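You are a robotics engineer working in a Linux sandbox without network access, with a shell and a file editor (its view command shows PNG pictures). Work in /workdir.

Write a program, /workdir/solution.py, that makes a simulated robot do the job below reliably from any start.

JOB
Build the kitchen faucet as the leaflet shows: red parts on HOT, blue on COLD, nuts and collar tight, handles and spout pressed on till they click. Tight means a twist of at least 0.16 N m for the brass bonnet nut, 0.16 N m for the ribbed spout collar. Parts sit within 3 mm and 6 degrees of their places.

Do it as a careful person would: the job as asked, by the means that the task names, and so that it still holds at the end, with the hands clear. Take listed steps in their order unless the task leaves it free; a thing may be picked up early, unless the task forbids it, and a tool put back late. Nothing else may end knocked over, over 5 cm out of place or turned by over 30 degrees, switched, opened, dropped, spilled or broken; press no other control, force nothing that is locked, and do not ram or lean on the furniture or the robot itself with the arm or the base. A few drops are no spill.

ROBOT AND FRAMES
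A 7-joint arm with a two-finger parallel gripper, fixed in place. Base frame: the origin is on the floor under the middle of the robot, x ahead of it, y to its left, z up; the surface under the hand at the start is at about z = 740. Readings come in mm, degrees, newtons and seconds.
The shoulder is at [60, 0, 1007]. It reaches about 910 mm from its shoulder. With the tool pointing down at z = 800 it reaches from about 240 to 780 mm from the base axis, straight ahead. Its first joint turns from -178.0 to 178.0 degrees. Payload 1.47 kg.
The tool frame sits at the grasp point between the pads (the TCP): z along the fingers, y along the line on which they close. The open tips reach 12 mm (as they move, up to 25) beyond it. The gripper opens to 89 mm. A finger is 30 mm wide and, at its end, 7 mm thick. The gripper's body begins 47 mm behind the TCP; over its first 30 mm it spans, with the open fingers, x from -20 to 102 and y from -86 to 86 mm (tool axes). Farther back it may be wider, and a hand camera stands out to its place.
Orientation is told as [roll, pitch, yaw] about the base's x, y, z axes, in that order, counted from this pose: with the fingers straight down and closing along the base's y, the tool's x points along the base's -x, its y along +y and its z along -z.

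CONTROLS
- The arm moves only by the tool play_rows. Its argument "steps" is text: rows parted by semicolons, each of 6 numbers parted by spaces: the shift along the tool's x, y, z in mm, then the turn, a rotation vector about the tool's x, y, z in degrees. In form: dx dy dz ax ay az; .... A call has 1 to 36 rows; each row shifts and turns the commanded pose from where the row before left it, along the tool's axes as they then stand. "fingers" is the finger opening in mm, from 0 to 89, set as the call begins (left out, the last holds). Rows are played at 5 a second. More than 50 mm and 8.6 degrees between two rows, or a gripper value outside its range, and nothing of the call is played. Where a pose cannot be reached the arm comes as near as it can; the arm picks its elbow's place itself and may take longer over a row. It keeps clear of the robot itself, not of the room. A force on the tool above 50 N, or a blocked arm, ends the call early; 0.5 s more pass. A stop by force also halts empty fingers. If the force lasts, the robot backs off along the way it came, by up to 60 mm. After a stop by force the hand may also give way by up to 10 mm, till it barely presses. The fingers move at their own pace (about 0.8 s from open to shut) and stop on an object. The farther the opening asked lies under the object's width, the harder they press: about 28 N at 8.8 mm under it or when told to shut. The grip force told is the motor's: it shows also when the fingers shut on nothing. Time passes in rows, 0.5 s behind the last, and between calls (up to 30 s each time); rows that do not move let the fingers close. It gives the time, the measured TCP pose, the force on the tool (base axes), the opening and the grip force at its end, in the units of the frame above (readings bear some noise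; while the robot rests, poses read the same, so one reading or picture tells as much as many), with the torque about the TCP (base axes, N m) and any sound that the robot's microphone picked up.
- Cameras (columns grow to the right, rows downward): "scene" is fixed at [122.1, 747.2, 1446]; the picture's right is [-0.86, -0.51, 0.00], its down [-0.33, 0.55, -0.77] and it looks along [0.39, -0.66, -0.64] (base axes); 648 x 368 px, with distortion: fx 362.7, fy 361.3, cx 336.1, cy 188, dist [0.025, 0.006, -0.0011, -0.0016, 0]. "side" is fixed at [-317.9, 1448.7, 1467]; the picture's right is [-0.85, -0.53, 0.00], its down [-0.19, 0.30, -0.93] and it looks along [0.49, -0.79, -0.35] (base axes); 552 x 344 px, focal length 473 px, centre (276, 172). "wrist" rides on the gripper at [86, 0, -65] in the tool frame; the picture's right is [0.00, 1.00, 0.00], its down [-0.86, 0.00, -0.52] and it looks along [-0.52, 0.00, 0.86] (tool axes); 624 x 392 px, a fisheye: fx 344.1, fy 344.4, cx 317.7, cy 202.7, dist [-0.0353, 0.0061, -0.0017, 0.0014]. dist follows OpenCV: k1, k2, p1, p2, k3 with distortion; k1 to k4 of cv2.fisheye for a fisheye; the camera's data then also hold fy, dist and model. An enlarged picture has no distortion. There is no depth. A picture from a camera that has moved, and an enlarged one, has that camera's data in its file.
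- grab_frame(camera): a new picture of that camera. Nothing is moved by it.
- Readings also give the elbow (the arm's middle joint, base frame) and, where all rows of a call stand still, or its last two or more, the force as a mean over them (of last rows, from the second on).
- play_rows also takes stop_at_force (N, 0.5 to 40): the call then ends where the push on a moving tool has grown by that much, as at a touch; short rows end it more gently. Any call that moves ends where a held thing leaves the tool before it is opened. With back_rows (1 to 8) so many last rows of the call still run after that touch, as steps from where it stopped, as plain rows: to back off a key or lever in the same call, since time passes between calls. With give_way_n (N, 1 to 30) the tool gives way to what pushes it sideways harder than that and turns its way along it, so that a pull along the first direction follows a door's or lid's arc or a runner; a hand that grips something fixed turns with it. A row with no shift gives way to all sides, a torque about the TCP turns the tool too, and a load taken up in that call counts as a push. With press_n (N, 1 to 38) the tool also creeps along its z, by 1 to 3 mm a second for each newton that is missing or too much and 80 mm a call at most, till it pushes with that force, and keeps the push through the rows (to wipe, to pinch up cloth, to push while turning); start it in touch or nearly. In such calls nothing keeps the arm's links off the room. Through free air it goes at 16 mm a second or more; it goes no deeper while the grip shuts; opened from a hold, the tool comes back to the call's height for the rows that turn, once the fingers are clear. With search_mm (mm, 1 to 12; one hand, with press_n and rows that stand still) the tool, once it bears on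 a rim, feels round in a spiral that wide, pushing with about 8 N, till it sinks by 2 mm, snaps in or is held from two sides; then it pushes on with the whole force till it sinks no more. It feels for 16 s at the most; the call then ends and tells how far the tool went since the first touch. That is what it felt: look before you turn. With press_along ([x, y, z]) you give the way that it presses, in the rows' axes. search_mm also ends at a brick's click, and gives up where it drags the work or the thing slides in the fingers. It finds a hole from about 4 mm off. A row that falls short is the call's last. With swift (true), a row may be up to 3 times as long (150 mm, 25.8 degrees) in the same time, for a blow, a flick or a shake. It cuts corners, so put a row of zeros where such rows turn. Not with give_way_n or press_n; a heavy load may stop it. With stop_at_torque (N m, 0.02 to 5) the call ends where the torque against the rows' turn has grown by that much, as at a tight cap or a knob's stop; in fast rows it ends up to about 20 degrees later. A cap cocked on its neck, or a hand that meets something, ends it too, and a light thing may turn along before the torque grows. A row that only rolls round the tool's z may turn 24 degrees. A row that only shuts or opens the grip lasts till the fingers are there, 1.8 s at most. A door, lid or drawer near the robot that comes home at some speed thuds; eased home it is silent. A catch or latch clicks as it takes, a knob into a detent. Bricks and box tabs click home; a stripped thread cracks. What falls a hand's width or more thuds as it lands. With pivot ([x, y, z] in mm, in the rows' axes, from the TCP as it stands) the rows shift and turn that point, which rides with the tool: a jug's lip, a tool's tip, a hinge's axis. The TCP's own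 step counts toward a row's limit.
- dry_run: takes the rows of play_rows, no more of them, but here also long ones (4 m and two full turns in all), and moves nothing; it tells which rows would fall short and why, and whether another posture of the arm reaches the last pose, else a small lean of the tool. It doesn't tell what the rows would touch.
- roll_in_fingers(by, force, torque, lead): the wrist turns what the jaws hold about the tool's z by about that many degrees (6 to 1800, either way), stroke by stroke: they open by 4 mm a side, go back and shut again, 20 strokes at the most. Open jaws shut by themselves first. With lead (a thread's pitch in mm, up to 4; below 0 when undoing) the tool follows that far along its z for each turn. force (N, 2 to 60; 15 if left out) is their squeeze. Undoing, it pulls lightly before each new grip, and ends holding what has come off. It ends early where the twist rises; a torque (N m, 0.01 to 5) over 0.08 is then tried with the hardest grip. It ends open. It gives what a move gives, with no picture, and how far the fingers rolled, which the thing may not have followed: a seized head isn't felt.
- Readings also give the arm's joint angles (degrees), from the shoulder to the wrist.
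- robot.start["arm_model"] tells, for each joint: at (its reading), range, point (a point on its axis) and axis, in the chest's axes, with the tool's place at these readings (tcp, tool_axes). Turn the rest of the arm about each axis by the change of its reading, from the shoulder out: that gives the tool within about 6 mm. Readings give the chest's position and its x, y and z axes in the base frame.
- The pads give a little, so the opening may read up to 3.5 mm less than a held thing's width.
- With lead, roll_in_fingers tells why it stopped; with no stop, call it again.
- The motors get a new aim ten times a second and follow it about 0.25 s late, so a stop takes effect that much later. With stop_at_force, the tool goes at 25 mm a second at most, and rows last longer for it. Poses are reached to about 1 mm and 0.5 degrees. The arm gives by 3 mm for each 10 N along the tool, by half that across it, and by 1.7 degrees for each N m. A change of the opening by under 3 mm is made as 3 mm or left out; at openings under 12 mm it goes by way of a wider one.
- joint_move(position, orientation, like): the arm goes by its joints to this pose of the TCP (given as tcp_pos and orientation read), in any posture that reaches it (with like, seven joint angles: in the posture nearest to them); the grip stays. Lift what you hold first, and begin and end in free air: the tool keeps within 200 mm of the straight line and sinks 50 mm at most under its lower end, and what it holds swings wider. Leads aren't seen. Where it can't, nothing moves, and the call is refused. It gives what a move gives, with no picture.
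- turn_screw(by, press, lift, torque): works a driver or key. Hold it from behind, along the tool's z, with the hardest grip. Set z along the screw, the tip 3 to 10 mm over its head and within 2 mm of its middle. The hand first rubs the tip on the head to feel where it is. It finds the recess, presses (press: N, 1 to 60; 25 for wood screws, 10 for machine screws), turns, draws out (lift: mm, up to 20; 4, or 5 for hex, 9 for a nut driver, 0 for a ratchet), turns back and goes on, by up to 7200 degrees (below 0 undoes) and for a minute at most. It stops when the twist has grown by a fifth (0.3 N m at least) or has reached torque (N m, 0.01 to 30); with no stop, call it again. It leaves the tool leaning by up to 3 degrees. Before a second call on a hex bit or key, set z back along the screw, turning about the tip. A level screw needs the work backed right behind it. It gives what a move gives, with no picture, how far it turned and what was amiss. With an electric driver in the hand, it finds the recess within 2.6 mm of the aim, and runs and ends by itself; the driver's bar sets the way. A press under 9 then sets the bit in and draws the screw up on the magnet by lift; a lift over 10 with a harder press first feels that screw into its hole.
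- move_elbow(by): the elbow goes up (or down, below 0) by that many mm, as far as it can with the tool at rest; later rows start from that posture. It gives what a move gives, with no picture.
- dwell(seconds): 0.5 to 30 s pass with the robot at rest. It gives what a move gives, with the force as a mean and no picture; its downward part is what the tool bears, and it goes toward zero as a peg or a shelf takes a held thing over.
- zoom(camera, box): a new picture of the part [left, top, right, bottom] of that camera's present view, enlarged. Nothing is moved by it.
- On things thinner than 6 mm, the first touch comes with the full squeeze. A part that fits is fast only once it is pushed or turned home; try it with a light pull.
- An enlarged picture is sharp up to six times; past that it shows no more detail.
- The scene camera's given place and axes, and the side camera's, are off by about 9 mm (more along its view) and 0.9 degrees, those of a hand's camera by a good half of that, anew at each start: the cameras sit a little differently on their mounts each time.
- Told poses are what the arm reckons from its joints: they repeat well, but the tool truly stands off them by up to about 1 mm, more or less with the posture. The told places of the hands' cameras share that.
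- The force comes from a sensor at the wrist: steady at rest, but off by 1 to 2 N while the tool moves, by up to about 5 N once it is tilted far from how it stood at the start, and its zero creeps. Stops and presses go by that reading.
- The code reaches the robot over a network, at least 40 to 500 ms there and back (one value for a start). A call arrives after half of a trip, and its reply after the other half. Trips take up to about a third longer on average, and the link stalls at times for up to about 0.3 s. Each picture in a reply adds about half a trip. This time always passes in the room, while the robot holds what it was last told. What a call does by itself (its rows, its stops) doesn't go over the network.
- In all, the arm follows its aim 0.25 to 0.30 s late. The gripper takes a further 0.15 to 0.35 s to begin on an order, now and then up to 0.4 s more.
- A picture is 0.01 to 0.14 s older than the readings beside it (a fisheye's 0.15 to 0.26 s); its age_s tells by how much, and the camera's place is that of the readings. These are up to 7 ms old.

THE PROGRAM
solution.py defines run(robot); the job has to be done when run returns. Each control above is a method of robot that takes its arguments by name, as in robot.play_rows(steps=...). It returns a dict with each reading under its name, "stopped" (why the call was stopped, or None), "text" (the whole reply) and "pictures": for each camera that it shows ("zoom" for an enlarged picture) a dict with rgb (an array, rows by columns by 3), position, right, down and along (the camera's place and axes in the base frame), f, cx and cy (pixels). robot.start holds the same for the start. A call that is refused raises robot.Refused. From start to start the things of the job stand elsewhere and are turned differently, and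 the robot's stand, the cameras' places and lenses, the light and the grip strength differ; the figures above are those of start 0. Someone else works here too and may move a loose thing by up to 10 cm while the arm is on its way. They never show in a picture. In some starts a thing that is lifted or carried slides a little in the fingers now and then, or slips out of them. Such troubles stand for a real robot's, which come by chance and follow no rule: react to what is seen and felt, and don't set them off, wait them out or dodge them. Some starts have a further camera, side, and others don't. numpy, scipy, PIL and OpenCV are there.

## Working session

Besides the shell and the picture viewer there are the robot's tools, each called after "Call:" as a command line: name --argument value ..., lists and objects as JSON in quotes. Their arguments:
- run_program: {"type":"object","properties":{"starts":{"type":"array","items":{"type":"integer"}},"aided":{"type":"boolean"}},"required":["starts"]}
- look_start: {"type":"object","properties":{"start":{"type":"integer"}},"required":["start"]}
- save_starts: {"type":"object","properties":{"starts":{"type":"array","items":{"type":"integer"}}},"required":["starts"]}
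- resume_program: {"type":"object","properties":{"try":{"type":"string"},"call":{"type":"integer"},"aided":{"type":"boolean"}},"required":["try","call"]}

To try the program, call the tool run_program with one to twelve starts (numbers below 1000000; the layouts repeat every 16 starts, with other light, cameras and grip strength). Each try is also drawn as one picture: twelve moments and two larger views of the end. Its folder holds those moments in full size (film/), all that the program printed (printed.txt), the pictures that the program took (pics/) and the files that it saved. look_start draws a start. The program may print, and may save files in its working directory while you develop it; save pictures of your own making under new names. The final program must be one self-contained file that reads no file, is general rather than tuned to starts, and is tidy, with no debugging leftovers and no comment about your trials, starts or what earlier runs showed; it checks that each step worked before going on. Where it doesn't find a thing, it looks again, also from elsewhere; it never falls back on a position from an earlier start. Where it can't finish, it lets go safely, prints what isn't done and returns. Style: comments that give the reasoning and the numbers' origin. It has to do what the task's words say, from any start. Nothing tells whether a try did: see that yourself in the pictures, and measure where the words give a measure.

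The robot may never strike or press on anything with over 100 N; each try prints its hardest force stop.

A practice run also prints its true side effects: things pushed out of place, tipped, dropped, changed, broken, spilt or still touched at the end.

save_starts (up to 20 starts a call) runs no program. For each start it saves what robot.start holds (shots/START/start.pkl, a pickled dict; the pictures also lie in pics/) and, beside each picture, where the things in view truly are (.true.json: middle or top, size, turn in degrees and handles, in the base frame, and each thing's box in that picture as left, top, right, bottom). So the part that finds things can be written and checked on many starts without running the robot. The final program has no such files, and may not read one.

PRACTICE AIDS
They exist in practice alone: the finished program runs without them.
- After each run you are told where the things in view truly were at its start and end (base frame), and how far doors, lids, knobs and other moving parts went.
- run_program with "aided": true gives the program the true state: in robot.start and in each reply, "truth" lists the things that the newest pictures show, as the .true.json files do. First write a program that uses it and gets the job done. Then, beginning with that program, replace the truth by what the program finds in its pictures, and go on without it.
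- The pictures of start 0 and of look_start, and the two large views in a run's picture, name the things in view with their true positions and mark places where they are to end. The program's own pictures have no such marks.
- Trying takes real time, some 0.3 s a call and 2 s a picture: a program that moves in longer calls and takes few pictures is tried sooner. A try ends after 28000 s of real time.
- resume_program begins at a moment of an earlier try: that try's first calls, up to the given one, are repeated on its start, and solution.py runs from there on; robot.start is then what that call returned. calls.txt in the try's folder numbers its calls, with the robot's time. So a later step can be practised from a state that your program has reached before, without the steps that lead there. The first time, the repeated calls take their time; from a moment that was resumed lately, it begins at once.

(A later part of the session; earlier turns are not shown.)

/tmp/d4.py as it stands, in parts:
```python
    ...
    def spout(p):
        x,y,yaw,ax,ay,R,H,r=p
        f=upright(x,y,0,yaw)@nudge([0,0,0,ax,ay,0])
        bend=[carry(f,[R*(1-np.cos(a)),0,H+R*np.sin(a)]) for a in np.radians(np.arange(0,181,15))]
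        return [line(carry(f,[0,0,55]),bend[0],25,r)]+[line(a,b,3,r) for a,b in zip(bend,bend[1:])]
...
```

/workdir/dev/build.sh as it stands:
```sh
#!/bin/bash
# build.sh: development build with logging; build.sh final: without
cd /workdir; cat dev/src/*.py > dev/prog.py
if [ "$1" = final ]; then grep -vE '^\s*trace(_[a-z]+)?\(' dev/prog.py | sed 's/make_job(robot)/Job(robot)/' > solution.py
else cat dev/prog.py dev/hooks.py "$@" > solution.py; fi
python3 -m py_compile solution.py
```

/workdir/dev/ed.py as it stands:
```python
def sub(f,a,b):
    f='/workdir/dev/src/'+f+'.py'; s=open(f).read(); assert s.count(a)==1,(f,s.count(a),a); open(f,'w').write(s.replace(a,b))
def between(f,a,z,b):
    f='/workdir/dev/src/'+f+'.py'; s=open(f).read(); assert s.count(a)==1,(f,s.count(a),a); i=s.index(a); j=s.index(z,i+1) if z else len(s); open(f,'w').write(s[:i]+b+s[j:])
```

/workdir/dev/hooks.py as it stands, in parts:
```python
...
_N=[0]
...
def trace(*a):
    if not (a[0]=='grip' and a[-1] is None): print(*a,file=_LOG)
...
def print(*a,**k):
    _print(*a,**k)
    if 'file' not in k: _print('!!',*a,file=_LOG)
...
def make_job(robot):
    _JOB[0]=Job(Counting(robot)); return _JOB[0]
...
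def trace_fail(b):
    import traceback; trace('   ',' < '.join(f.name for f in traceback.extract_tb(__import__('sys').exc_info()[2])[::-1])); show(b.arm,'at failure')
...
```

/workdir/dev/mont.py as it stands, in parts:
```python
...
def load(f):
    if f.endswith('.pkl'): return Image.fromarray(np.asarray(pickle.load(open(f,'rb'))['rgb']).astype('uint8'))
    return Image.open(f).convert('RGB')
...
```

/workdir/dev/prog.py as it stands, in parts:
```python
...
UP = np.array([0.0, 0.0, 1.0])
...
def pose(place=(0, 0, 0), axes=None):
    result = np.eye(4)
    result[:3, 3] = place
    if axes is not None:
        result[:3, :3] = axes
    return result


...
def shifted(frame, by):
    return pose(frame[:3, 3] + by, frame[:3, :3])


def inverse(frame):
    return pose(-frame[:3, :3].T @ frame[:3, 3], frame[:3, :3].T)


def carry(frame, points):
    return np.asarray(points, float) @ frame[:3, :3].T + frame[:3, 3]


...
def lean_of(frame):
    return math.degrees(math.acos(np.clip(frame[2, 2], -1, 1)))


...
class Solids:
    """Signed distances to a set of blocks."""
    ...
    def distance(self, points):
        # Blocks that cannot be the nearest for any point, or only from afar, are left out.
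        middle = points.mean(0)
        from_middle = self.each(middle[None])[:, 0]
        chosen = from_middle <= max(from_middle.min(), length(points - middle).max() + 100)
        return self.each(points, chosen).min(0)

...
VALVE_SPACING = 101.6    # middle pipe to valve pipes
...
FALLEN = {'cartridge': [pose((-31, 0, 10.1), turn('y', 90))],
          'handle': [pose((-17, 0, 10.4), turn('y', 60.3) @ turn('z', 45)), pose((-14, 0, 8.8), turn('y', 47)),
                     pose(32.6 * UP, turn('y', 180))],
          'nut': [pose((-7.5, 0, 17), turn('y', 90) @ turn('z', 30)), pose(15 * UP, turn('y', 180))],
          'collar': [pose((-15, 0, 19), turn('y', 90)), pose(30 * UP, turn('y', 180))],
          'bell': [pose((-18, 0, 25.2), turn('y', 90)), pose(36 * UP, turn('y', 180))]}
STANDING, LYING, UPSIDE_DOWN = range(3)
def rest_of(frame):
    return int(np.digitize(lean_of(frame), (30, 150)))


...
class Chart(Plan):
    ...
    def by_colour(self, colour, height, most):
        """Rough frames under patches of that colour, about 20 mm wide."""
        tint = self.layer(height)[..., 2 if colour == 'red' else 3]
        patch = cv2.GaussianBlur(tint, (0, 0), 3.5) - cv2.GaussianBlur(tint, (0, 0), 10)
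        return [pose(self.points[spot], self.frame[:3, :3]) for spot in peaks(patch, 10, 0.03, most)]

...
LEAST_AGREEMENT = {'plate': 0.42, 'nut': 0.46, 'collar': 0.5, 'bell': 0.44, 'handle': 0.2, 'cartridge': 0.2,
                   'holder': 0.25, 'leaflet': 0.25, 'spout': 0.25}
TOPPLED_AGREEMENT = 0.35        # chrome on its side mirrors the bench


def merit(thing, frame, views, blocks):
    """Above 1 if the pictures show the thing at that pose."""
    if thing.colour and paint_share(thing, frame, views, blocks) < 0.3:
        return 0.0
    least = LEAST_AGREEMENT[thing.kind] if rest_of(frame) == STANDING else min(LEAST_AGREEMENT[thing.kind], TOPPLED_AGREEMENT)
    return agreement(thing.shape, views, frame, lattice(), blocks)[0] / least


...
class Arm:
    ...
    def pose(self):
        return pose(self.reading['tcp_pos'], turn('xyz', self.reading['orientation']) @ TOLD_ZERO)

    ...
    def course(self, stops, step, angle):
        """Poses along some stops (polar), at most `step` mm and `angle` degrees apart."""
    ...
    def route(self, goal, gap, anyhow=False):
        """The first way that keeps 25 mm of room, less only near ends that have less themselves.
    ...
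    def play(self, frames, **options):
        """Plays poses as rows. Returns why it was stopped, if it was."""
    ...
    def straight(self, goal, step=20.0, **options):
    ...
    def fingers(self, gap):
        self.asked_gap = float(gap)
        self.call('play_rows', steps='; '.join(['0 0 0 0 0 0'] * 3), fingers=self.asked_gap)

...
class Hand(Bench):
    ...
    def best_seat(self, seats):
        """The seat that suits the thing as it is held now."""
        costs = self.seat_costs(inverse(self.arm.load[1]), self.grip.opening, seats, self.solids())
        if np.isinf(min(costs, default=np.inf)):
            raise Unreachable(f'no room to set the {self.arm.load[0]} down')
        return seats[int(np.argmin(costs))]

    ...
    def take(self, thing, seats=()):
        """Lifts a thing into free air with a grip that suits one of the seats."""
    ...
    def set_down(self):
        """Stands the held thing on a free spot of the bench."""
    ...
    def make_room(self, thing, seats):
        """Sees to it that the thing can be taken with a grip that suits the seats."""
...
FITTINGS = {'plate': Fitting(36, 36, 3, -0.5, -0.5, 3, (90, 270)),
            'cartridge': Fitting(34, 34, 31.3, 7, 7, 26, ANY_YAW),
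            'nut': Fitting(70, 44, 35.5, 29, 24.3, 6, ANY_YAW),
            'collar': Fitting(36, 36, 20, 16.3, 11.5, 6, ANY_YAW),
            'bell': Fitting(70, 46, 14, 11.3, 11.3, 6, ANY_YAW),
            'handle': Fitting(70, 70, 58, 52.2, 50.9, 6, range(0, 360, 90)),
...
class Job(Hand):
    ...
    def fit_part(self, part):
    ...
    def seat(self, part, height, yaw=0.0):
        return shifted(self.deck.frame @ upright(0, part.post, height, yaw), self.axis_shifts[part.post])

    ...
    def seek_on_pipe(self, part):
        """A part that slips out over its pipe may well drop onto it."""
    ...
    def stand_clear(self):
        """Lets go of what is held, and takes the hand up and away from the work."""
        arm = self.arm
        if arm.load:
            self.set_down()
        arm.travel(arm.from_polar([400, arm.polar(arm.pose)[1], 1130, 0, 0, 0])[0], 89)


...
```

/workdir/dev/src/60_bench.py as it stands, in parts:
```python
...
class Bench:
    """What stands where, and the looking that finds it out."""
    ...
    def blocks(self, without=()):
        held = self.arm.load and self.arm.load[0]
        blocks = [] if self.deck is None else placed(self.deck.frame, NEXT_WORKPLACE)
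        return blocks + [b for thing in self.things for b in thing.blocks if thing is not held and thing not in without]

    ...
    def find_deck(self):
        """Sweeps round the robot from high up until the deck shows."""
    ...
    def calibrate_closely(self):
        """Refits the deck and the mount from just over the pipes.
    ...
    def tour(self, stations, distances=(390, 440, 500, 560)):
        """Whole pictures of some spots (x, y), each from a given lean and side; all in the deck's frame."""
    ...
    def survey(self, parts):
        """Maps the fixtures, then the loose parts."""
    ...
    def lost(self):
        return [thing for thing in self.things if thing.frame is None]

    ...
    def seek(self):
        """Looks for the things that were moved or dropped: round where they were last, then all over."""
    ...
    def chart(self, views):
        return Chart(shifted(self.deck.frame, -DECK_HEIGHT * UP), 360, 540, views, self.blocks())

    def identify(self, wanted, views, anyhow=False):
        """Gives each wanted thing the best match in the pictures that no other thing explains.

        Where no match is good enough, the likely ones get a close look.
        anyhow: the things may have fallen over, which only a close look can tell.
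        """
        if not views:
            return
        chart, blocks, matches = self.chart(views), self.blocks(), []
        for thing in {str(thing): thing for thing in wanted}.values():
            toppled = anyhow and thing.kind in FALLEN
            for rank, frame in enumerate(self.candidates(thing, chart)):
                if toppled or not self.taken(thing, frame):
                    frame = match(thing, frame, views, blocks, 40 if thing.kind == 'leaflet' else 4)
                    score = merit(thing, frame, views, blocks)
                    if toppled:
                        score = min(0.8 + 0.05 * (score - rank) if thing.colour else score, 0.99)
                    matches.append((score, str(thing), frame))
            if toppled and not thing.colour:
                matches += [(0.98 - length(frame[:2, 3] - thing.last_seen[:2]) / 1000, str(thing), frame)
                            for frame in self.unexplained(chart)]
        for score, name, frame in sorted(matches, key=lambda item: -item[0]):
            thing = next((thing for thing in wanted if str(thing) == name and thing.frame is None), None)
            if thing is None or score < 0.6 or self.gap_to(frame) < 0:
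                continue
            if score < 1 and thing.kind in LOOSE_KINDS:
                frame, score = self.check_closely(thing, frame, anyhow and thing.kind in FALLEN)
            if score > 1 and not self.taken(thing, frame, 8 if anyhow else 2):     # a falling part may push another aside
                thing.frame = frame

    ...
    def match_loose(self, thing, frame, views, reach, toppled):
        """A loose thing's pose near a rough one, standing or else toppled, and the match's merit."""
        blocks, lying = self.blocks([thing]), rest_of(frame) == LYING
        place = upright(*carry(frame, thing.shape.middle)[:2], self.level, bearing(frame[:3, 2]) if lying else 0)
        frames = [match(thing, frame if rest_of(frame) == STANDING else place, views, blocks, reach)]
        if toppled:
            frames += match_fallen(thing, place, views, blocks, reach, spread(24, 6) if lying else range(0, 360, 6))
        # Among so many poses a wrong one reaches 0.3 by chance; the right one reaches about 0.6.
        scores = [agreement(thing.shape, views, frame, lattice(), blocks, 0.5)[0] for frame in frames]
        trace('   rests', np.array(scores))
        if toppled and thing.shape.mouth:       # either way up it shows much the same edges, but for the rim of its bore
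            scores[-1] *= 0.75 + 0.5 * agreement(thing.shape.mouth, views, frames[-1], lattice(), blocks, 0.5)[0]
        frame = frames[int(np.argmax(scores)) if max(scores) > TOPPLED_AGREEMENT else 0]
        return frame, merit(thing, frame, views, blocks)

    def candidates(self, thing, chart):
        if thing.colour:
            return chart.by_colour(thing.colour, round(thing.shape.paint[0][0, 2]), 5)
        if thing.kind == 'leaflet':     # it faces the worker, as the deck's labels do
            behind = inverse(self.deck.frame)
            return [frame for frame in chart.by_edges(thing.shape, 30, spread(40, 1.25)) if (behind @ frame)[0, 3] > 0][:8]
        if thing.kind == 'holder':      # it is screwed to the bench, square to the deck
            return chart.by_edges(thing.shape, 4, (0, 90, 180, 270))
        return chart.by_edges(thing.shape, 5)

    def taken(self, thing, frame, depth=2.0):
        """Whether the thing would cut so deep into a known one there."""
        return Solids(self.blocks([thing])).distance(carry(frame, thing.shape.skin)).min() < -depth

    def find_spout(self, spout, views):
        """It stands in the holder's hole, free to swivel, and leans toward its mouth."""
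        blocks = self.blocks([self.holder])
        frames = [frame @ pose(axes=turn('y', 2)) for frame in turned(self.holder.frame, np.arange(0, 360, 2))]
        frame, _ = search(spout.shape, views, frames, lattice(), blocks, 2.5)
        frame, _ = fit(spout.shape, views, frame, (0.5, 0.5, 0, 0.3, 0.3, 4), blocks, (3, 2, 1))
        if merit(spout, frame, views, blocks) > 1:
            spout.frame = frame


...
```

```bash
cd /workdir && python3 - <<'E'
import sys; sys.path.insert(0,'dev')
from ed import *
between('60_bench',"    def taken(self, thing, frame, depth=2.0):","    def find_spout",'''    def taken(self, thing, frame, depth=2.0):
        """Whether a known thing is in that place, or would be cut into so deep."""
        gaps = Solids(self.blocks([thing])).distance(carry(frame, np.vstack([thing.shape.middle, thing.shape.skin])))
        return gaps[0] < 0 or gaps.min() < -depth

''')
sub('45_finding',"TOPPLED_AGREEMENT = 0.35        # chrome on its side mirrors the bench\n","""# The same for toppled parts. Chrome on its side mirrors the bench, and among so many poses a wrong one gets far by chance.
LEAST_TOPPLED = {'nut': 0.35, 'collar': 0.35, 'bell': 0.35, 'handle': 0.22, 'cartridge': 0.24}
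""")
sub('45_finding',"    least = LEAST_AGREEMENT[thing.kind] if rest_of(frame) == STANDING else min(LEAST_AGREEMENT[thing.kind], TOPPLED_AGREEMENT)\n","    least = (LEAST_AGREEMENT if rest_of(frame) == STANDING or thing.kind not in FALLEN else LEAST_TOPPLED)[thing.kind]\n")
sub('60_bench',"        # Among so many poses a wrong one reaches 0.3 by chance; the right one reaches about 0.6.\n","")
sub('60_bench',"frame = frames[int(np.argmax(scores)) if max(scores) > TOPPLED_AGREEMENT else 0]","frame = frames[int(np.argmax(scores)) if toppled and max(scores) > LEAST_TOPPLED[thing.kind] else 0]")
sub('60_bench',"enumerate(self.candidates(thing, chart))","enumerate(self.candidates(thing, chart, toppled))")
sub('60_bench','''    def candidates(self, thing, chart):
        if thing.colour:
            return chart.by_colour(thing.colour, round(thing.shape.paint[0][0, 2]), 5)''','''    def candidates(self, thing, chart, toppled):
        if thing.colour:        # its paint is about 34 mm up when it stands, and 14 when it lies
            return chart.by_colour(thing.colour, 24 if toppled else 34, 5)''')
E
cat > dev/t11.py <<'E'
def run(robot):
    job=make_job(robot); arm=job.arm
    job.find_deck(); job.survey([p for p,_ in job.steps]); job.calibrate_closely()
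    rng=np.random.default_rng(int(abs(robot.start['tcp_pos'][0])*10)+7)
    def drop(part,seats):
        job.make_room(part,seats); job.take(part,seats); hold=arm.load[1]
        if rng.random()<.5:
            g=job.grip; up=rng.uniform(25,80) if part.kind!='spout' else rng.uniform(45,75)
            if up<70: arm.straight(shifted(arm.pose,-(1-up/80)*g.reach*g.way))
            how='lift'
        else:
            f=FITTINGS[part.kind]; seat=job.best_seat(seats); goal=shifted(seat,(f.clear+20-f.rest)*UP)@inverse(hold)
            stops=arm.route(goal,arm.gap); fr=arm.course(stops,35,8); k=int(len(fr)*rng.uniform(.4,1))
            arm.play(fr[:k+1]); how='travel'
        at=(arm.pose@hold)[:3,3]; arm.load=None; arm.fingers(arm.gap+5); part.frame,part.last_seen=None,at
        r=robot.grab_frame(camera='scene')
        return how+' %s'%np.round(carry(inverse(job.deck.frame),at)).astype(int)
    for i,(part,side) in enumerate(job.steps):
        part.post=side*job.hot_side*VALVE_SPACING; f=FITTINGS[part.kind]; seats=[job.seat(part,f.rest,y) for y in f.yaws]
        if part.kind=='spout': spout=part,seats; continue
        try:
            if part.kind=='plate' and rng.random()<.6: job.fit_part(part); continue
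            how=drop(part,seats); t0=arm.reading['clock']; n0=_N[0]; state='?'
            for attempt in range(4):
                try:
                    if arm.load: job.set_down()
                    if part.frame is None: job.seek_on_pipe(part)
                    if job.lost(): job.seek()
                    if state=='?': state='on pipe' if part.mounted else 'lean %d'%round(lean_of(part.frame))
                    if not part.mounted: job.make_room(part,seats)
                    break
                except Trouble as e:
                    trace('!! ',e); trace_fail(job)
                    if attempt==3 or isinstance(e,Missing): raise
            print('OK',part,how,state,'t',round(arm.reading['clock']-t0),'views',n0,_N[0])
            if part.kind in ('plate','cartridge'): job.fit_part(part)
        except Trouble as e:
            print('FAILED',part,how,state,e,'views',n0,_N[0]); trace_fail(job)
            try:
                if arm.load: job.set_down()
            except Trouble: break
            for t in job.lost(): job.things.remove(t)
            if part.kind=='plate': break
    try: print('spout',drop(*spout)); job.tour([(*carry(inverse(job.deck.frame),spout[0].last_seen)[:2],l,s) for l,s in ((0,0),(35,180))]); print('views',_N[0])
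    except Exception as e: print('spout',e)
    job.stand_clear()
Bench.search_plan=(lambda f:lambda self:itertools.islice(f(self),3))(Bench.search_plan)
E
dev/build.sh dev/t11.py && cd dev && timeout 300 python3 y.py | sed 's/rests.*merit//' | tr '\n' ';' | sed 's/0[34][0-9]_start//g; s/  */ /g'
```

```text
6 (63, 64) nut 1.97 agree 0.69 lean 180 34 [169.66 474.91];6 (66,) nut 2.28 agree 0.8 lean 180 34 [169.73 475.12];6 (73,) nut 2.01 agree 0.7 lean 180 40 [180.78 465.77];13 (138, 139) bell 1.21 agree 0.42 lean 90 153 [570.45 326.46];13 (148, 149) bell 1.04 agree 0.36 lean 90 -27 [576.12 323.04];13 (166, 167) bell 1.19 agree 0.42 lean 90 153 [570.33 326.38];13 (140, 141) bell 0.22 agree 0.1 lean 0 0 [591.99 150.15];13 (154, 155) bell 0.28 agree 0.12 lean 0 0 [744.14 141.45];13 (156, 157) bell 0.07 agree 0.03 lean 0 0 [422.89 141.34];1 (102, 103) handle 2.22 agree 0.49 lean 180 -1 [ 299.01 -197.02];1 (106, 107) handle 1.9 agree 0.42 lean 180 -1 [ 299.22 -197.08];1 (85, 86) collar 1.35 agree 0.47 lean 90 -27 [516.58 369.42];1 (42, 43) bell 1.53 agree 0.54 lean 90 -53 [433.91 439.65];6 (40, 41) bell 1.54 agree 0.54 lean 90 170 [181.44 655.85];1 (58, 59) collar 1.23 agree 0.43 lean 90 -36 [499.57 367.94];2 (51, 52) collar 1.64 agree 0.58 lean 90 -164 [ 15.28 523.74];5 (48, 49) collar 1.6 agree 0.56 lean 90 -8 [170.42 567.73];6 (56, 57) collar 1.44 agree 0.51 lean 90 151 [350.89 317.54];6 (69, 70) collar 1.94 agree 0.68 lean 180 0 [319.88 289.23];5 (64, 65) nut 2.04 agree 0.71 lean 90 109 [382.67 142.15];75 (92,) bell 2.29 agree 0.8 lean 180 0 [563.21 511.23];75 (93,) bell 2.22 agree 0.78 lean 180 0 [563.21 511.65];13 (121, 122) collar 1.51 agree 0.75 lean 0 0 [555.37 308.43];
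```

Call:
run_program --starts '[1,2,4,5,6,13]' --aided true

```text
start 1: the program ran to its end; ended at 1838 s after 977 calls; force stops 0; side effects: faucet spout on the floor; picture: runs/043_start1/film.png
truly, at the start (base frame, mm): chrome deck plate middle [307.0, 155.0, 746.0], turned -95.0 degrees; red valve cartridge middle [563.0, 53.0, 771.0], turned -147.0 degrees; chrome bell cover middle [347.0, 407.0, 758.0], turned -123.0 degrees; blue valve cartridge middle [353.0, -57.0, 771.0], turned -41.0 degrees; chrome bell cover middle [579.0, 471.0, 758.0], turned -77.0 degrees; brass bonnet nut middle [273.0, 456.0, 747.0], turned 19.0 degrees; brass bonnet nut middle [584.0, 334.0, 747.0], turned 41.0 degrees; red cross handle middle [357.0, -187.0, 756.0], turned -145.0 degrees; blue cross handle middle [452.0, -189.0, 756.0], turned 180.0 degrees; ribbed spout collar middle [511.0, 405.0, 755.0], turned -100.0 degrees; gooseneck spout middle [510.0, -172.0, 847.0], turned 0.0 degrees; steel panel cover middle [385.0, 617.0, 764.0], turned -90.0 degrees; green ground bar middle [520.0, 590.0, 755.0], turned -90.0 degrees
truly, at the end (base frame, mm): chrome deck plate middle [481.0, 109.0, 826.0], turned -90.0 degrees; red valve cartridge middle [570.0, 255.0, 750.0], turned 62.0 degrees; chrome bell cover middle [479.0, 155.0, 850.0], turned -157.0 degrees; blue valve cartridge middle [480.0, 9.0, 859.0], turned -97.0 degrees; chrome bell cover middle [577.0, 476.0, 758.0], turned -80.0 degrees; brass bonnet nut middle [285.0, 460.0, 747.0], turned 19.0 degrees; brass bonnet nut middle [584.0, 335.0, 747.0], turned 42.0 degrees; red cross handle middle [430.0, -165.0, 760.0], turned 62.0 degrees; blue cross handle middle [452.0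, -187.0, 756.0], turned -180.0 degrees; ribbed spout collar middle [506.0, 411.0, 755.0], turned -99.0 degrees; gooseneck spout middle [474.0, -476.0, 12.0], turned -40.0 degrees; faucet leaflet middle [742.0, 53.0, 873.0], turned -84.0 degrees
OK plate lift [-174   44  -48] lean 0 t 12 views 29 31
FAILED red cartridge travel [71  2 64] lean 90 the red cartridge is not where it was views 39 59
OK blue cartridge travel [ -49 -134   66] lean 90 t 102 views 63 70
FAILED nut travel [ -49 -134   66] lean 90 the nut slid in the fingers views 63 80
OK nut lift [-208  345  -12] lean 0 t 39 views 84 88
OK collar lift [ 30 296 -33] lean 0 t 29 views 92 96
OK bell lift [ 99 361  -1] lean 0 t 39 views 100 104
FAILED bell travel [ 0 45 94] ? not found: bell views 108 154
FAILED red handle lift [-123 -297  -24] ? not found: red handle views 158 179
FAILED blue handle lift [-123 -297  -24] ? the hand met something on its way to the blue handle views 158 181
spout travel [  47 -114   49]
views 187

start 2: the program ran to its end; ended at 1738 s after 975 calls; force stops 0; side effects: faucet bell1 on the floor; picture: runs/043_start2/film.png
truly, at the start (base frame, mm): chrome deck plate middle [241.0, 280.0, 746.0], turned 131.0 degrees; red valve cartridge middle [501.0, 350.0, 771.0], turned 39.0 degrees; chrome bell cover middle [173.0, 750.0, 758.0], turned 157.0 degrees; blue valve cartridge middle [298.0, 335.0, 771.0], turned -17.0 degrees; chrome bell cover middle [7.0, 466.0, 758.0], turned -99.0 degrees; brass bonnet nut middle [330.0, 534.0, 747.0], turned -121.0 degrees; brass bonnet nut middle [116.0, 605.0, 747.0], turned -79.0 degrees; red cross handle middle [485.0, 143.0, 756.0], turned 164.0 degrees; blue cross handle middle [601.0, 381.0, 756.0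], turned 127.0 degrees; ribbed spout collar middle [123.0, 453.0, 755.0], turned -129.0 degrees; gooseneck spout middle [553.0, 239.0, 847.0], turned 45.0 degrees
truly, at the end (base frame, mm): chrome deck plate middle [333.0, 417.0, 826.0], turned 135.0 degrees; red valve cartridge middle [261.0, 490.0, 859.0], turned 74.0 degrees; chrome bell cover middle [158.0, 753.0, 758.0], turned 176.0 degrees; blue valve cartridge middle [404.0, 346.0, 859.0], turned 11.0 degrees; chrome bell cover middle [-419.0, 456.0, 26.0], turned -158.0 degrees; brass bonnet nut middle [338.0, 536.0, 747.0], turned -125.0 degrees; brass bonnet nut middle [260.0, 489.0, 857.0], turned -83.0 degrees; red cross handle middle [497.0, 186.0, 756.0], turned -147.0 degrees; blue cross handle middle [67.0, 479.0, 756.0], turned -45.0 degrees; ribbed spout collar middle [133.0, 157.0, 65.0], turned 62.0 degrees; gooseneck spout middle [273.0, 364.0, 938.0], turned -45.0 degrees
OK plate lift [-163  -32   -1] lean 0 t 18 views 30 32
OK red cartridge travel [  0 102  54] on pipe t 4 views 42 43
OK blue cartridge travel [   0 -102   64] on pipe t 4 views 47 48
OK nut travel [ -1 101  90] on pipe t 9 views 53 54
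OK nut lift [ 88  82 -34] lean 0 t 25 views 57 61
FAILED collar lift [-123  174  -19] ? not found: collar views 65 101
FAILED bell travel [-42 154  95] ? not found: bell views 104 144
OK bell lift [122 348 -49] lean 0 t 40 views 147 151
OK red handle lift [ -86 -302  -43] lean 0 t 41 views 154 158
OK blue handle travel [  14 -108   91] lean 60 t 163 views 161 177
spout travel [-2  2 66]
views 183

start 4: the program ran to its end; ended at 1428 s after 881 calls; force stops 0; side effects: faucet cold handle on the floor; picture: runs/043_start4/film.png
truly, at the start (base frame, mm): chrome deck plate middle [192.0, 367.0, 746.0], turned -22.0 degrees; red valve cartridge middle [514.0, 415.0, 771.0], turned -47.0 degrees; chrome bell cover middle [58.0, 486.0, 758.0], turned -18.0 degrees; blue valve cartridge middle [364.0, 273.0, 771.0], turned 60.0 degrees; chrome bell cover middle [117.0, 655.0, 758.0], turned -55.0 degrees; brass bonnet nut middle [205.0, 734.0, 747.0], turned 37.0 degrees; brass bonnet nut middle [316.0, 572.0, 747.0], turned -49.0 degrees; red cross handle middle [293.0, 201.0, 756.0], turned 87.0 degrees; blue cross handle middle [467.0, 179.0, 756.0], turned 83.0 degrees; ribbed spout collar middle [42.0, 575.0, 755.0], turned 128.0 degrees; gooseneck spout middle [517.0, 275.0, 847.0], turned 45.0 degrees; steel panel cover middle [-129.0, 744.0, 764.0], turned -45.0 degrees; green ground bar middle [-14.0, 820.0, 755.0], turned -45.0 degrees
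truly, at the end (base frame, mm): 
OK red cartridge lift [ 127 -180  -47] lean 0 t 19 views 35 39
OK blue cartridge travel [   0 -101   54] on pipe t 4 views 48 49
OK nut travel [ -1 101  89] on pipe t 11 views 54 55
OK nut lift [ 97  71 -55] lean 0 t 30 views 58 62
OK collar travel [-124   56   38] lean 0 t 23 views 66 70
OK bell travel [ 10 155  94] lean 90 t 238 views 74 96
OK bell lift [-146  193  -27] lean 180 t 218 views 100 122
OK red handle lift [-180 -175  -36] lean 0 t 39 views 126 130
FAILED blue handle lift [ -74 -313  -48] ? not found: blue handle views 134 154
spout the spout is not where it was

start 5: the program ran to its end; ended at 407 s after 192 calls; force stops 0; side effects: none; picture: runs/043_start5/film.png
truly, at the start (base frame, mm): chrome deck plate middle [215.0, 293.0, 746.0], turned 133.0 degrees; red valve cartridge middle [409.0, 233.0, 771.0], turned 27.0 degrees; chrome bell cover middle [270.0, 669.0, 758.0], turned -164.0 degrees; blue valve cartridge middle [277.0, 361.0, 771.0], turned 104.0 degrees; chrome bell cover middle [167.0, 479.0, 758.0], turned -39.0 degrees; brass bonnet nut middle [62.0, 492.0, 747.0], turned 146.0 degrees; brass bonnet nut middle [104.0, 429.0, 747.0], turned -41.0 degrees; red cross handle middle [446.0, 38.0, 756.0], turned -21.0 degrees; blue cross handle middle [588.0, 104.0, 756.0], turned 122.0 degrees; ribbed spout collar middle [111.0, 528.0, 755.0], turned 127.0 degrees; gooseneck spout middle [624.0, 169.0, 847.0], turned 45.0 degrees; steel panel cover middle [-23.0, 638.0, 764.0], turned -45.0 degrees
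truly, at the end (base frame, mm): chrome deck plate middle [341.0, 338.0, 826.0], turned 134.0 degrees; red valve cartridge middle [409.0, 233.0, 771.0], turned 27.0 degrees; chrome bell cover middle [270.0, 669.0, 758.0], turned -164.0 degrees; blue valve cartridge middle [277.0, 361.0, 771.0], turned 104.0 degrees; chrome bell cover middle [167.0, 479.0, 758.0], turned -39.0 degrees; brass bonnet nut middle [62.0, 492.0, 747.0], turned 146.0 degrees; brass bonnet nut middle [104.0, 429.0, 747.0], turned -41.0 degrees; red cross handle middle [446.0, 38.0, 756.0], turned -21.0 degrees; blue cross handle middle [588.0, 104.0, 756.0], turned 122.0 degrees; ribbed spout collar middle [111.0, 528.0, 755.0], turned 127.0 degrees; gooseneck spout middle [624.0, 169.0, 847.0], turned 45.0 degrees
FAILED plate travel [-47  37  96] ? not found: plate views 30 46
spout cannot access local variable 'spout' where it is not associated with a value

start 6: the program ran to its end; ended at 2005 s after 995 calls; force stops 0; side effects: faucet hot handle on the floor; faucet spout on the floor; picture: runs/043_start6/film.png
truly, at the start (base frame, mm): chrome deck plate middle [293.0, 424.0, 746.0], turned -18.0 degrees; red valve cartridge middle [410.0, 243.0, 771.0], turned 175.0 degrees; chrome bell cover middle [37.0, 588.0, 758.0], turned -64.0 degrees; chrome bell cover middle [194.0, 637.0, 758.0], turned -102.0 degrees; brass bonnet nut middle [135.0, 561.0, 747.0], turned 178.0 degrees; brass bonnet nut middle [184.0, 796.0, 747.0], turned -156.0 degrees; red cross handle middle [564.0, 239.0, 756.0], turned 175.0 degrees; blue cross handle middle [650.0, 414.0, 756.0], turned 108.0 degrees; ribbed spout collar middle [357.0, 650.0, 755.0], turned -82.0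 degrees; gooseneck spout middle [624.0, 310.0, 847.0], turned 45.0 degrees; faucet leaflet middle [551.0, 716.0, 873.0], turned -49.0 degrees
truly, at the end (base frame, mm): chrome deck plate middle [404.0, 488.0, 826.0], turned 135.0 degrees; red valve cartridge middle [331.0, 561.0, 859.0], turned -151.0 degrees; chrome bell cover middle [37.0, 588.0, 758.0], turned -65.0 degrees; blue valve cartridge middle [475.0, 416.0, 859.0], turned 74.0 degrees; chrome bell cover middle [331.0, 562.0, 850.0], turned -138.0 degrees; brass bonnet nut middle [135.0, 562.0, 747.0], turned 179.0 degrees; brass bonnet nut middle [182.0, 796.0, 747.0], turned -158.0 degrees; red cross handle middle [40.0, 223.0, 64.0], turned 86.0 degrees; blue cross handle middle [694.0, 322.0, 756.0], turned -158.0 degrees; ribbed spout collar middle [191.0, 453.0, 755.0], turned 176.0 degrees; gooseneck spout middle [-17.0, 592.0, 12.0], turned -108.0 degrees
OK red cartridge lift [-167 -177  -39] lean 0 t 62 views 34 38
OK blue cartridge lift [  84 -105  -43] lean 0 t 36 views 48 52
OK nut lift [ 63 373 -31] lean 0 t 50 views 62 66
OK nut lift [-139  240  -56] lean 0 t 38 views 70 74
OK collar travel [19 22 77] lean 90 t 617 views 78 124
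OK bell travel [ -1 101  90] on pipe t 11 views 134 135
OK bell lift [-189  330  -12] lean 0 t 26 views 139 143
FAILED red handle travel [-31  90  89] ? not found: red handle views 147 164
FAILED blue handle lift [ 116 -230  -30] lean 180 no free way views 167 171
spout travel [-34  -6  65]
views 177

start 13: the program ran to its end; ended at 2561 s after 1462 calls; force stops 0; side effects: none; picture: runs/043_start13/film.png
truly, at the start (base frame, mm): chrome deck plate middle [509.0, 40.0, 746.0], turned -117.0 degrees; red valve cartridge middle [426.0, -117.0, 771.0], turned 117.0 degrees; chrome bell cover middle [702.0, 442.0, 758.0], turned 143.0 degrees; blue valve cartridge middle [722.0, -166.0, 771.0], turned 69.0 degrees; chrome bell cover middle [470.0, 265.0, 758.0], turned -42.0 degrees; brass bonnet nut middle [554.0, 388.0, 747.0], turned -31.0 degrees; brass bonnet nut middle [544.0, 212.0, 747.0], turned 85.0 degrees; red cross handle middle [486.0, -235.0, 756.0], turned -90.0 degrees; blue cross handle middle [591.0, -227.0, 756.0], turned 28.0 degrees; ribbed spout collar middle [620.0, 306.0, 755.0], turned 57.0 degrees; gooseneck spout middle [660.0, -222.0, 847.0], turned 0.0 degrees
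truly, at the end (base frame, mm): chrome deck plate middle [631.0, 59.0, 826.0], turned -90.0 degrees; red valve cartridge middle [631.0, 162.0, 859.0], turned 142.0 degrees; chrome bell cover middle [688.0, 455.0, 758.0], turned 139.0 degrees; blue valve cartridge middle [622.0, -44.0, 876.0], turned 6.0 degrees; chrome bell cover middle [470.0, 266.0, 758.0], turned -41.0 degrees; brass bonnet nut middle [457.0, 155.0, 747.0], turned -90.0 degrees; brass bonnet nut middle [536.0, 46.0, 747.0], turned 29.0 degrees; red cross handle middle [538.0, -88.0, 756.0], turned -16.0 degrees; blue cross handle middle [564.0, -123.0, 761.0], turned 7.0 degrees; ribbed spout collar middle [670.0, 368.0, 755.0], turned 56.0 degrees; gooseneck spout middle [659.0, -238.0, 863.0], turned -4.0 degrees
OK plate travel [ 0 -1 56] on pipe t 9 views 33 34
OK red cartridge lift [-203 -177  -35] lean 0 t 38 views 39 43
OK blue cartridge travel [  -1 -103   65] on pipe t 11 views 53 54
blue cartridge: it stands 9 mm too high; trying again
blue cartridge: the blue cartridge is not where it was; trying again
blue cartridge: the blue cartridge is not where it was; trying again
blue cartridge: the blue cartridge is not where it was; trying again
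blue cartridge: the fingers stopped at 20.3 mm, which is not the blue cartridge; trying again
blue cartridge: the blue cartridge does not keep its place; trying again
blue cartridge: the blue cartridge is not where it was; trying again
FAILED blue cartridge travel [  -1 -103   65] on pipe not found: blue cartridge views 53 99
OK nut travel [-102  162   56] lean 180 t 554 views 103 161
FAILED nut travel [   0 -102   89] ? not found: nut views 165 208
FAILED collar travel [   0 -102   89] ? the collar is not where it was views 165 211
OK bell lift [ 72 382 -22] lean 0 t 69 views 215 221
OK bell lift [-159  206  -44] lean 0 t 32 views 225 229
OK red handle travel [ -44 -152   91] lean 0 t 27 views 233 237
FAILED blue handle lift [ -36 -278  -21] ? not found: blue handle views 241 265
spout lift [  30 -223  -22]
views 270
```

```bash
cd /workdir
f(){ grep -vE '^      (p|q) |at failure' runs/043_start$1/log.txt | sed 's/np.int64//; s/np.float64//g; s/  */ /g' | cut -c1-150 | sed -n "/$2/,/$3/p" | uniq | head -$4; echo ------; }
f 1 "checked red cartridge" "FAILED red" 34; f 1 "OK blue cart" "FAILED nut" 300 | tail -12; f 4 "FAILED blue handle" "spout the" 12; f 6 "FAILED red handle" "FAILED blue" 16
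```

```text
checked red cartridge 43 [613.49 215.4 ] 90 2.01
grip red cartridge 483.1 (10, (46.528916731274506), (54.528916731274506), 469)
moving aside red cartridge
grip red cartridge 483.1 (10, (46.528916731274506), (54.528916731274506), 469)
unwind [ 133. 2. -111. 84. 2. 96. -127.] 351.8
 rests [0.05 0.64]
close red cartridge 45 2.24 [ 0. -0.65 -0.08] 0.3
 rests [0.07 0.61]
close red cartridge 46 2.07 [ 0. 0.43 -0.07] 0.0
 ## play_rows 374.7 [600.0, 240.2, 846.2] [-0.1, 9.9, -30.0] F [0.5, 0.3, -0.6] M [-0.03, 0.07, 0.01] gap 0.0 ['stopped in row 4: the held thing left 
!! the red cartridge slipped out of the fingers
 call < _call2 < play < straight < take < move_aside < make_room < run
 rests [0.15 0.16 0.51 0.16 0.3 ]
checked red cartridge 50 [596.93 240.79] 90 1.87
grip red cartridge 480.5 (20, (26.223617087877145), (34.223617087877145), 458)
moving aside red cartridge
grip red cartridge 480.5 (20, (26.223617087877145), (34.223617087877145), 458)
unwind [ 135. 1. -111. 84. 1. 96. -140.] 429.9
 rests [0.11 0.6 ]
close red cartridge 52 2.05 [ 0. 0.41 -0.59] 0.7
 rests [0.21 0.48]
close red cartridge 53 0.0 [0. 0.03 0.3 ] 0.0
!! the red cartridge is not where it was
 reach_in < grasp < _grasp2 < take < move_aside < make_room < run
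grip red cartridge 477.3 (20, (26.95745420882185), (34.95745420882185), 459)
moving aside red cartridge
grip red cartridge 477.3 (20, (26.95745420882185), (34.95745420882185), 459)
 rests [0.11 0.62]
close red cartridge 55 2.1 [ 0. -0.06 0.28] 0.0
 rests [0.21 0.48]
close red cartridge 56 0.0 [ 0. 0.02 -0.05] 0.1
!! the red cartridge is not where it was
 reach_in < grasp < _grasp2 < take < move_aside < make_room < run
grip red cartridge 479.0 (20, (26.962371242834877), (34.96237124283488), 459)
------
foot blue cartridge 0 29.4
pushed blue cartridge 5.7 0
inspect blue cartridge 76 3.24 [ 0.59 0.29 10.43] 180.0
pressed blue cartridge 8.4 0
grip nut 0.8 (0, 34, 48, 0)
 rests [0.98 0.17 0.1 0.17 0.17 0.57]
close nut 78 2.12 [ 1.25 -0.65 0. ] 0.7
 rests [0.9 0.3 0.2 0.18 0.19 0.57]
close nut 79 1.82 [ 0.18 -0.28 0. ] 0.0
 in hand nut 80 1.25 [0.01 0.8 ] [-1.22 0.03 12.92] [ 0. -1.15 0. ]
!! FAILED nut travel [ -49 -134 66] lean 90 the nut slid in the fingers views 63 80
------
!! FAILED blue handle lift [ -74 -313 -48] ? not found: blue handle views 134 154
 seek < run
grip spout 7.7 (0, 18, 42, 0)
close spout 155 2.25 [-1.85 0.41 -0.06] 0.3
close spout 156 2.18 [-3.14 0.44 -0.12] 0.2
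!! spout the spout is not where it was
------
!! FAILED red handle travel [-31 90 89] ? not found: red handle views 147 164
 seek < run
grip blue handle 3.1 (0, 45, 59, 0)
 rests [0.56 0.06 0.11 0.12 0.12 0.17 0.17 0.11 0.16 0.17]
close blue handle 165 2.32 [0.1 0.01 0. ] 0.2
 rests [0.56 0.17 0.11 0.14 0.1 0.1 0.1 0.18 0.11 0.15]
close blue handle 166 2.32 [0.44 0.24 0. ] 0.1
 in hand blue handle 167 2.06 [0.68 0.59 0.53] [ 1.63 -0.11 -0.08] [-0. 0.13 0. ]
 rests [0.13 0.11 0.11 0.14 0.1 0.09 0.11 0.13 0.11 0.41]
checked blue handle 171 [694.49 321.38] 180 1.81
grip blue handle 503.2 (30, (58.59940279245875), (66.59940279245875), 501)
moving aside blue handle
grip blue handle 503.2 (30, (58.59940279245875), (66.59940279245875), 501)
!! no free way
 route < travel < approach < take < move_aside < make_room < run
grip blue handle 503.2 (30, (58.59940279245875), (66.59940279245875), 501)
------
```

```bash
cd /workdir && wc -l dev/src/* && cat dev/build.sh
```

```text
   112 dev/src/10_head.py
   194 dev/src/20_solids.py
   197 dev/src/30_shapes.py
   229 dev/src/40_vision.py
   156 dev/src/45_finding.py
   354 dev/src/50_motion.py
   317 dev/src/60_bench.py
   130 dev/src/70_grips.py
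   408 dev/src/80_hand.py
   295 dev/src/90_job.py
  2392 total
#!/bin/bash
# build.sh: development build with logging; build.sh final: without
cd /workdir; cat dev/src/*.py > dev/prog.py
if [ "$1" = final ]; then grep -vE '^\s*trace(_[a-z]+)?\(' dev/prog.py | sed 's/make_job(robot)/Job(robot)/' > solution.py
else cat dev/prog.py dev/hooks.py "$@" > solution.py; fi
python3 -m py_compile solution.py
```

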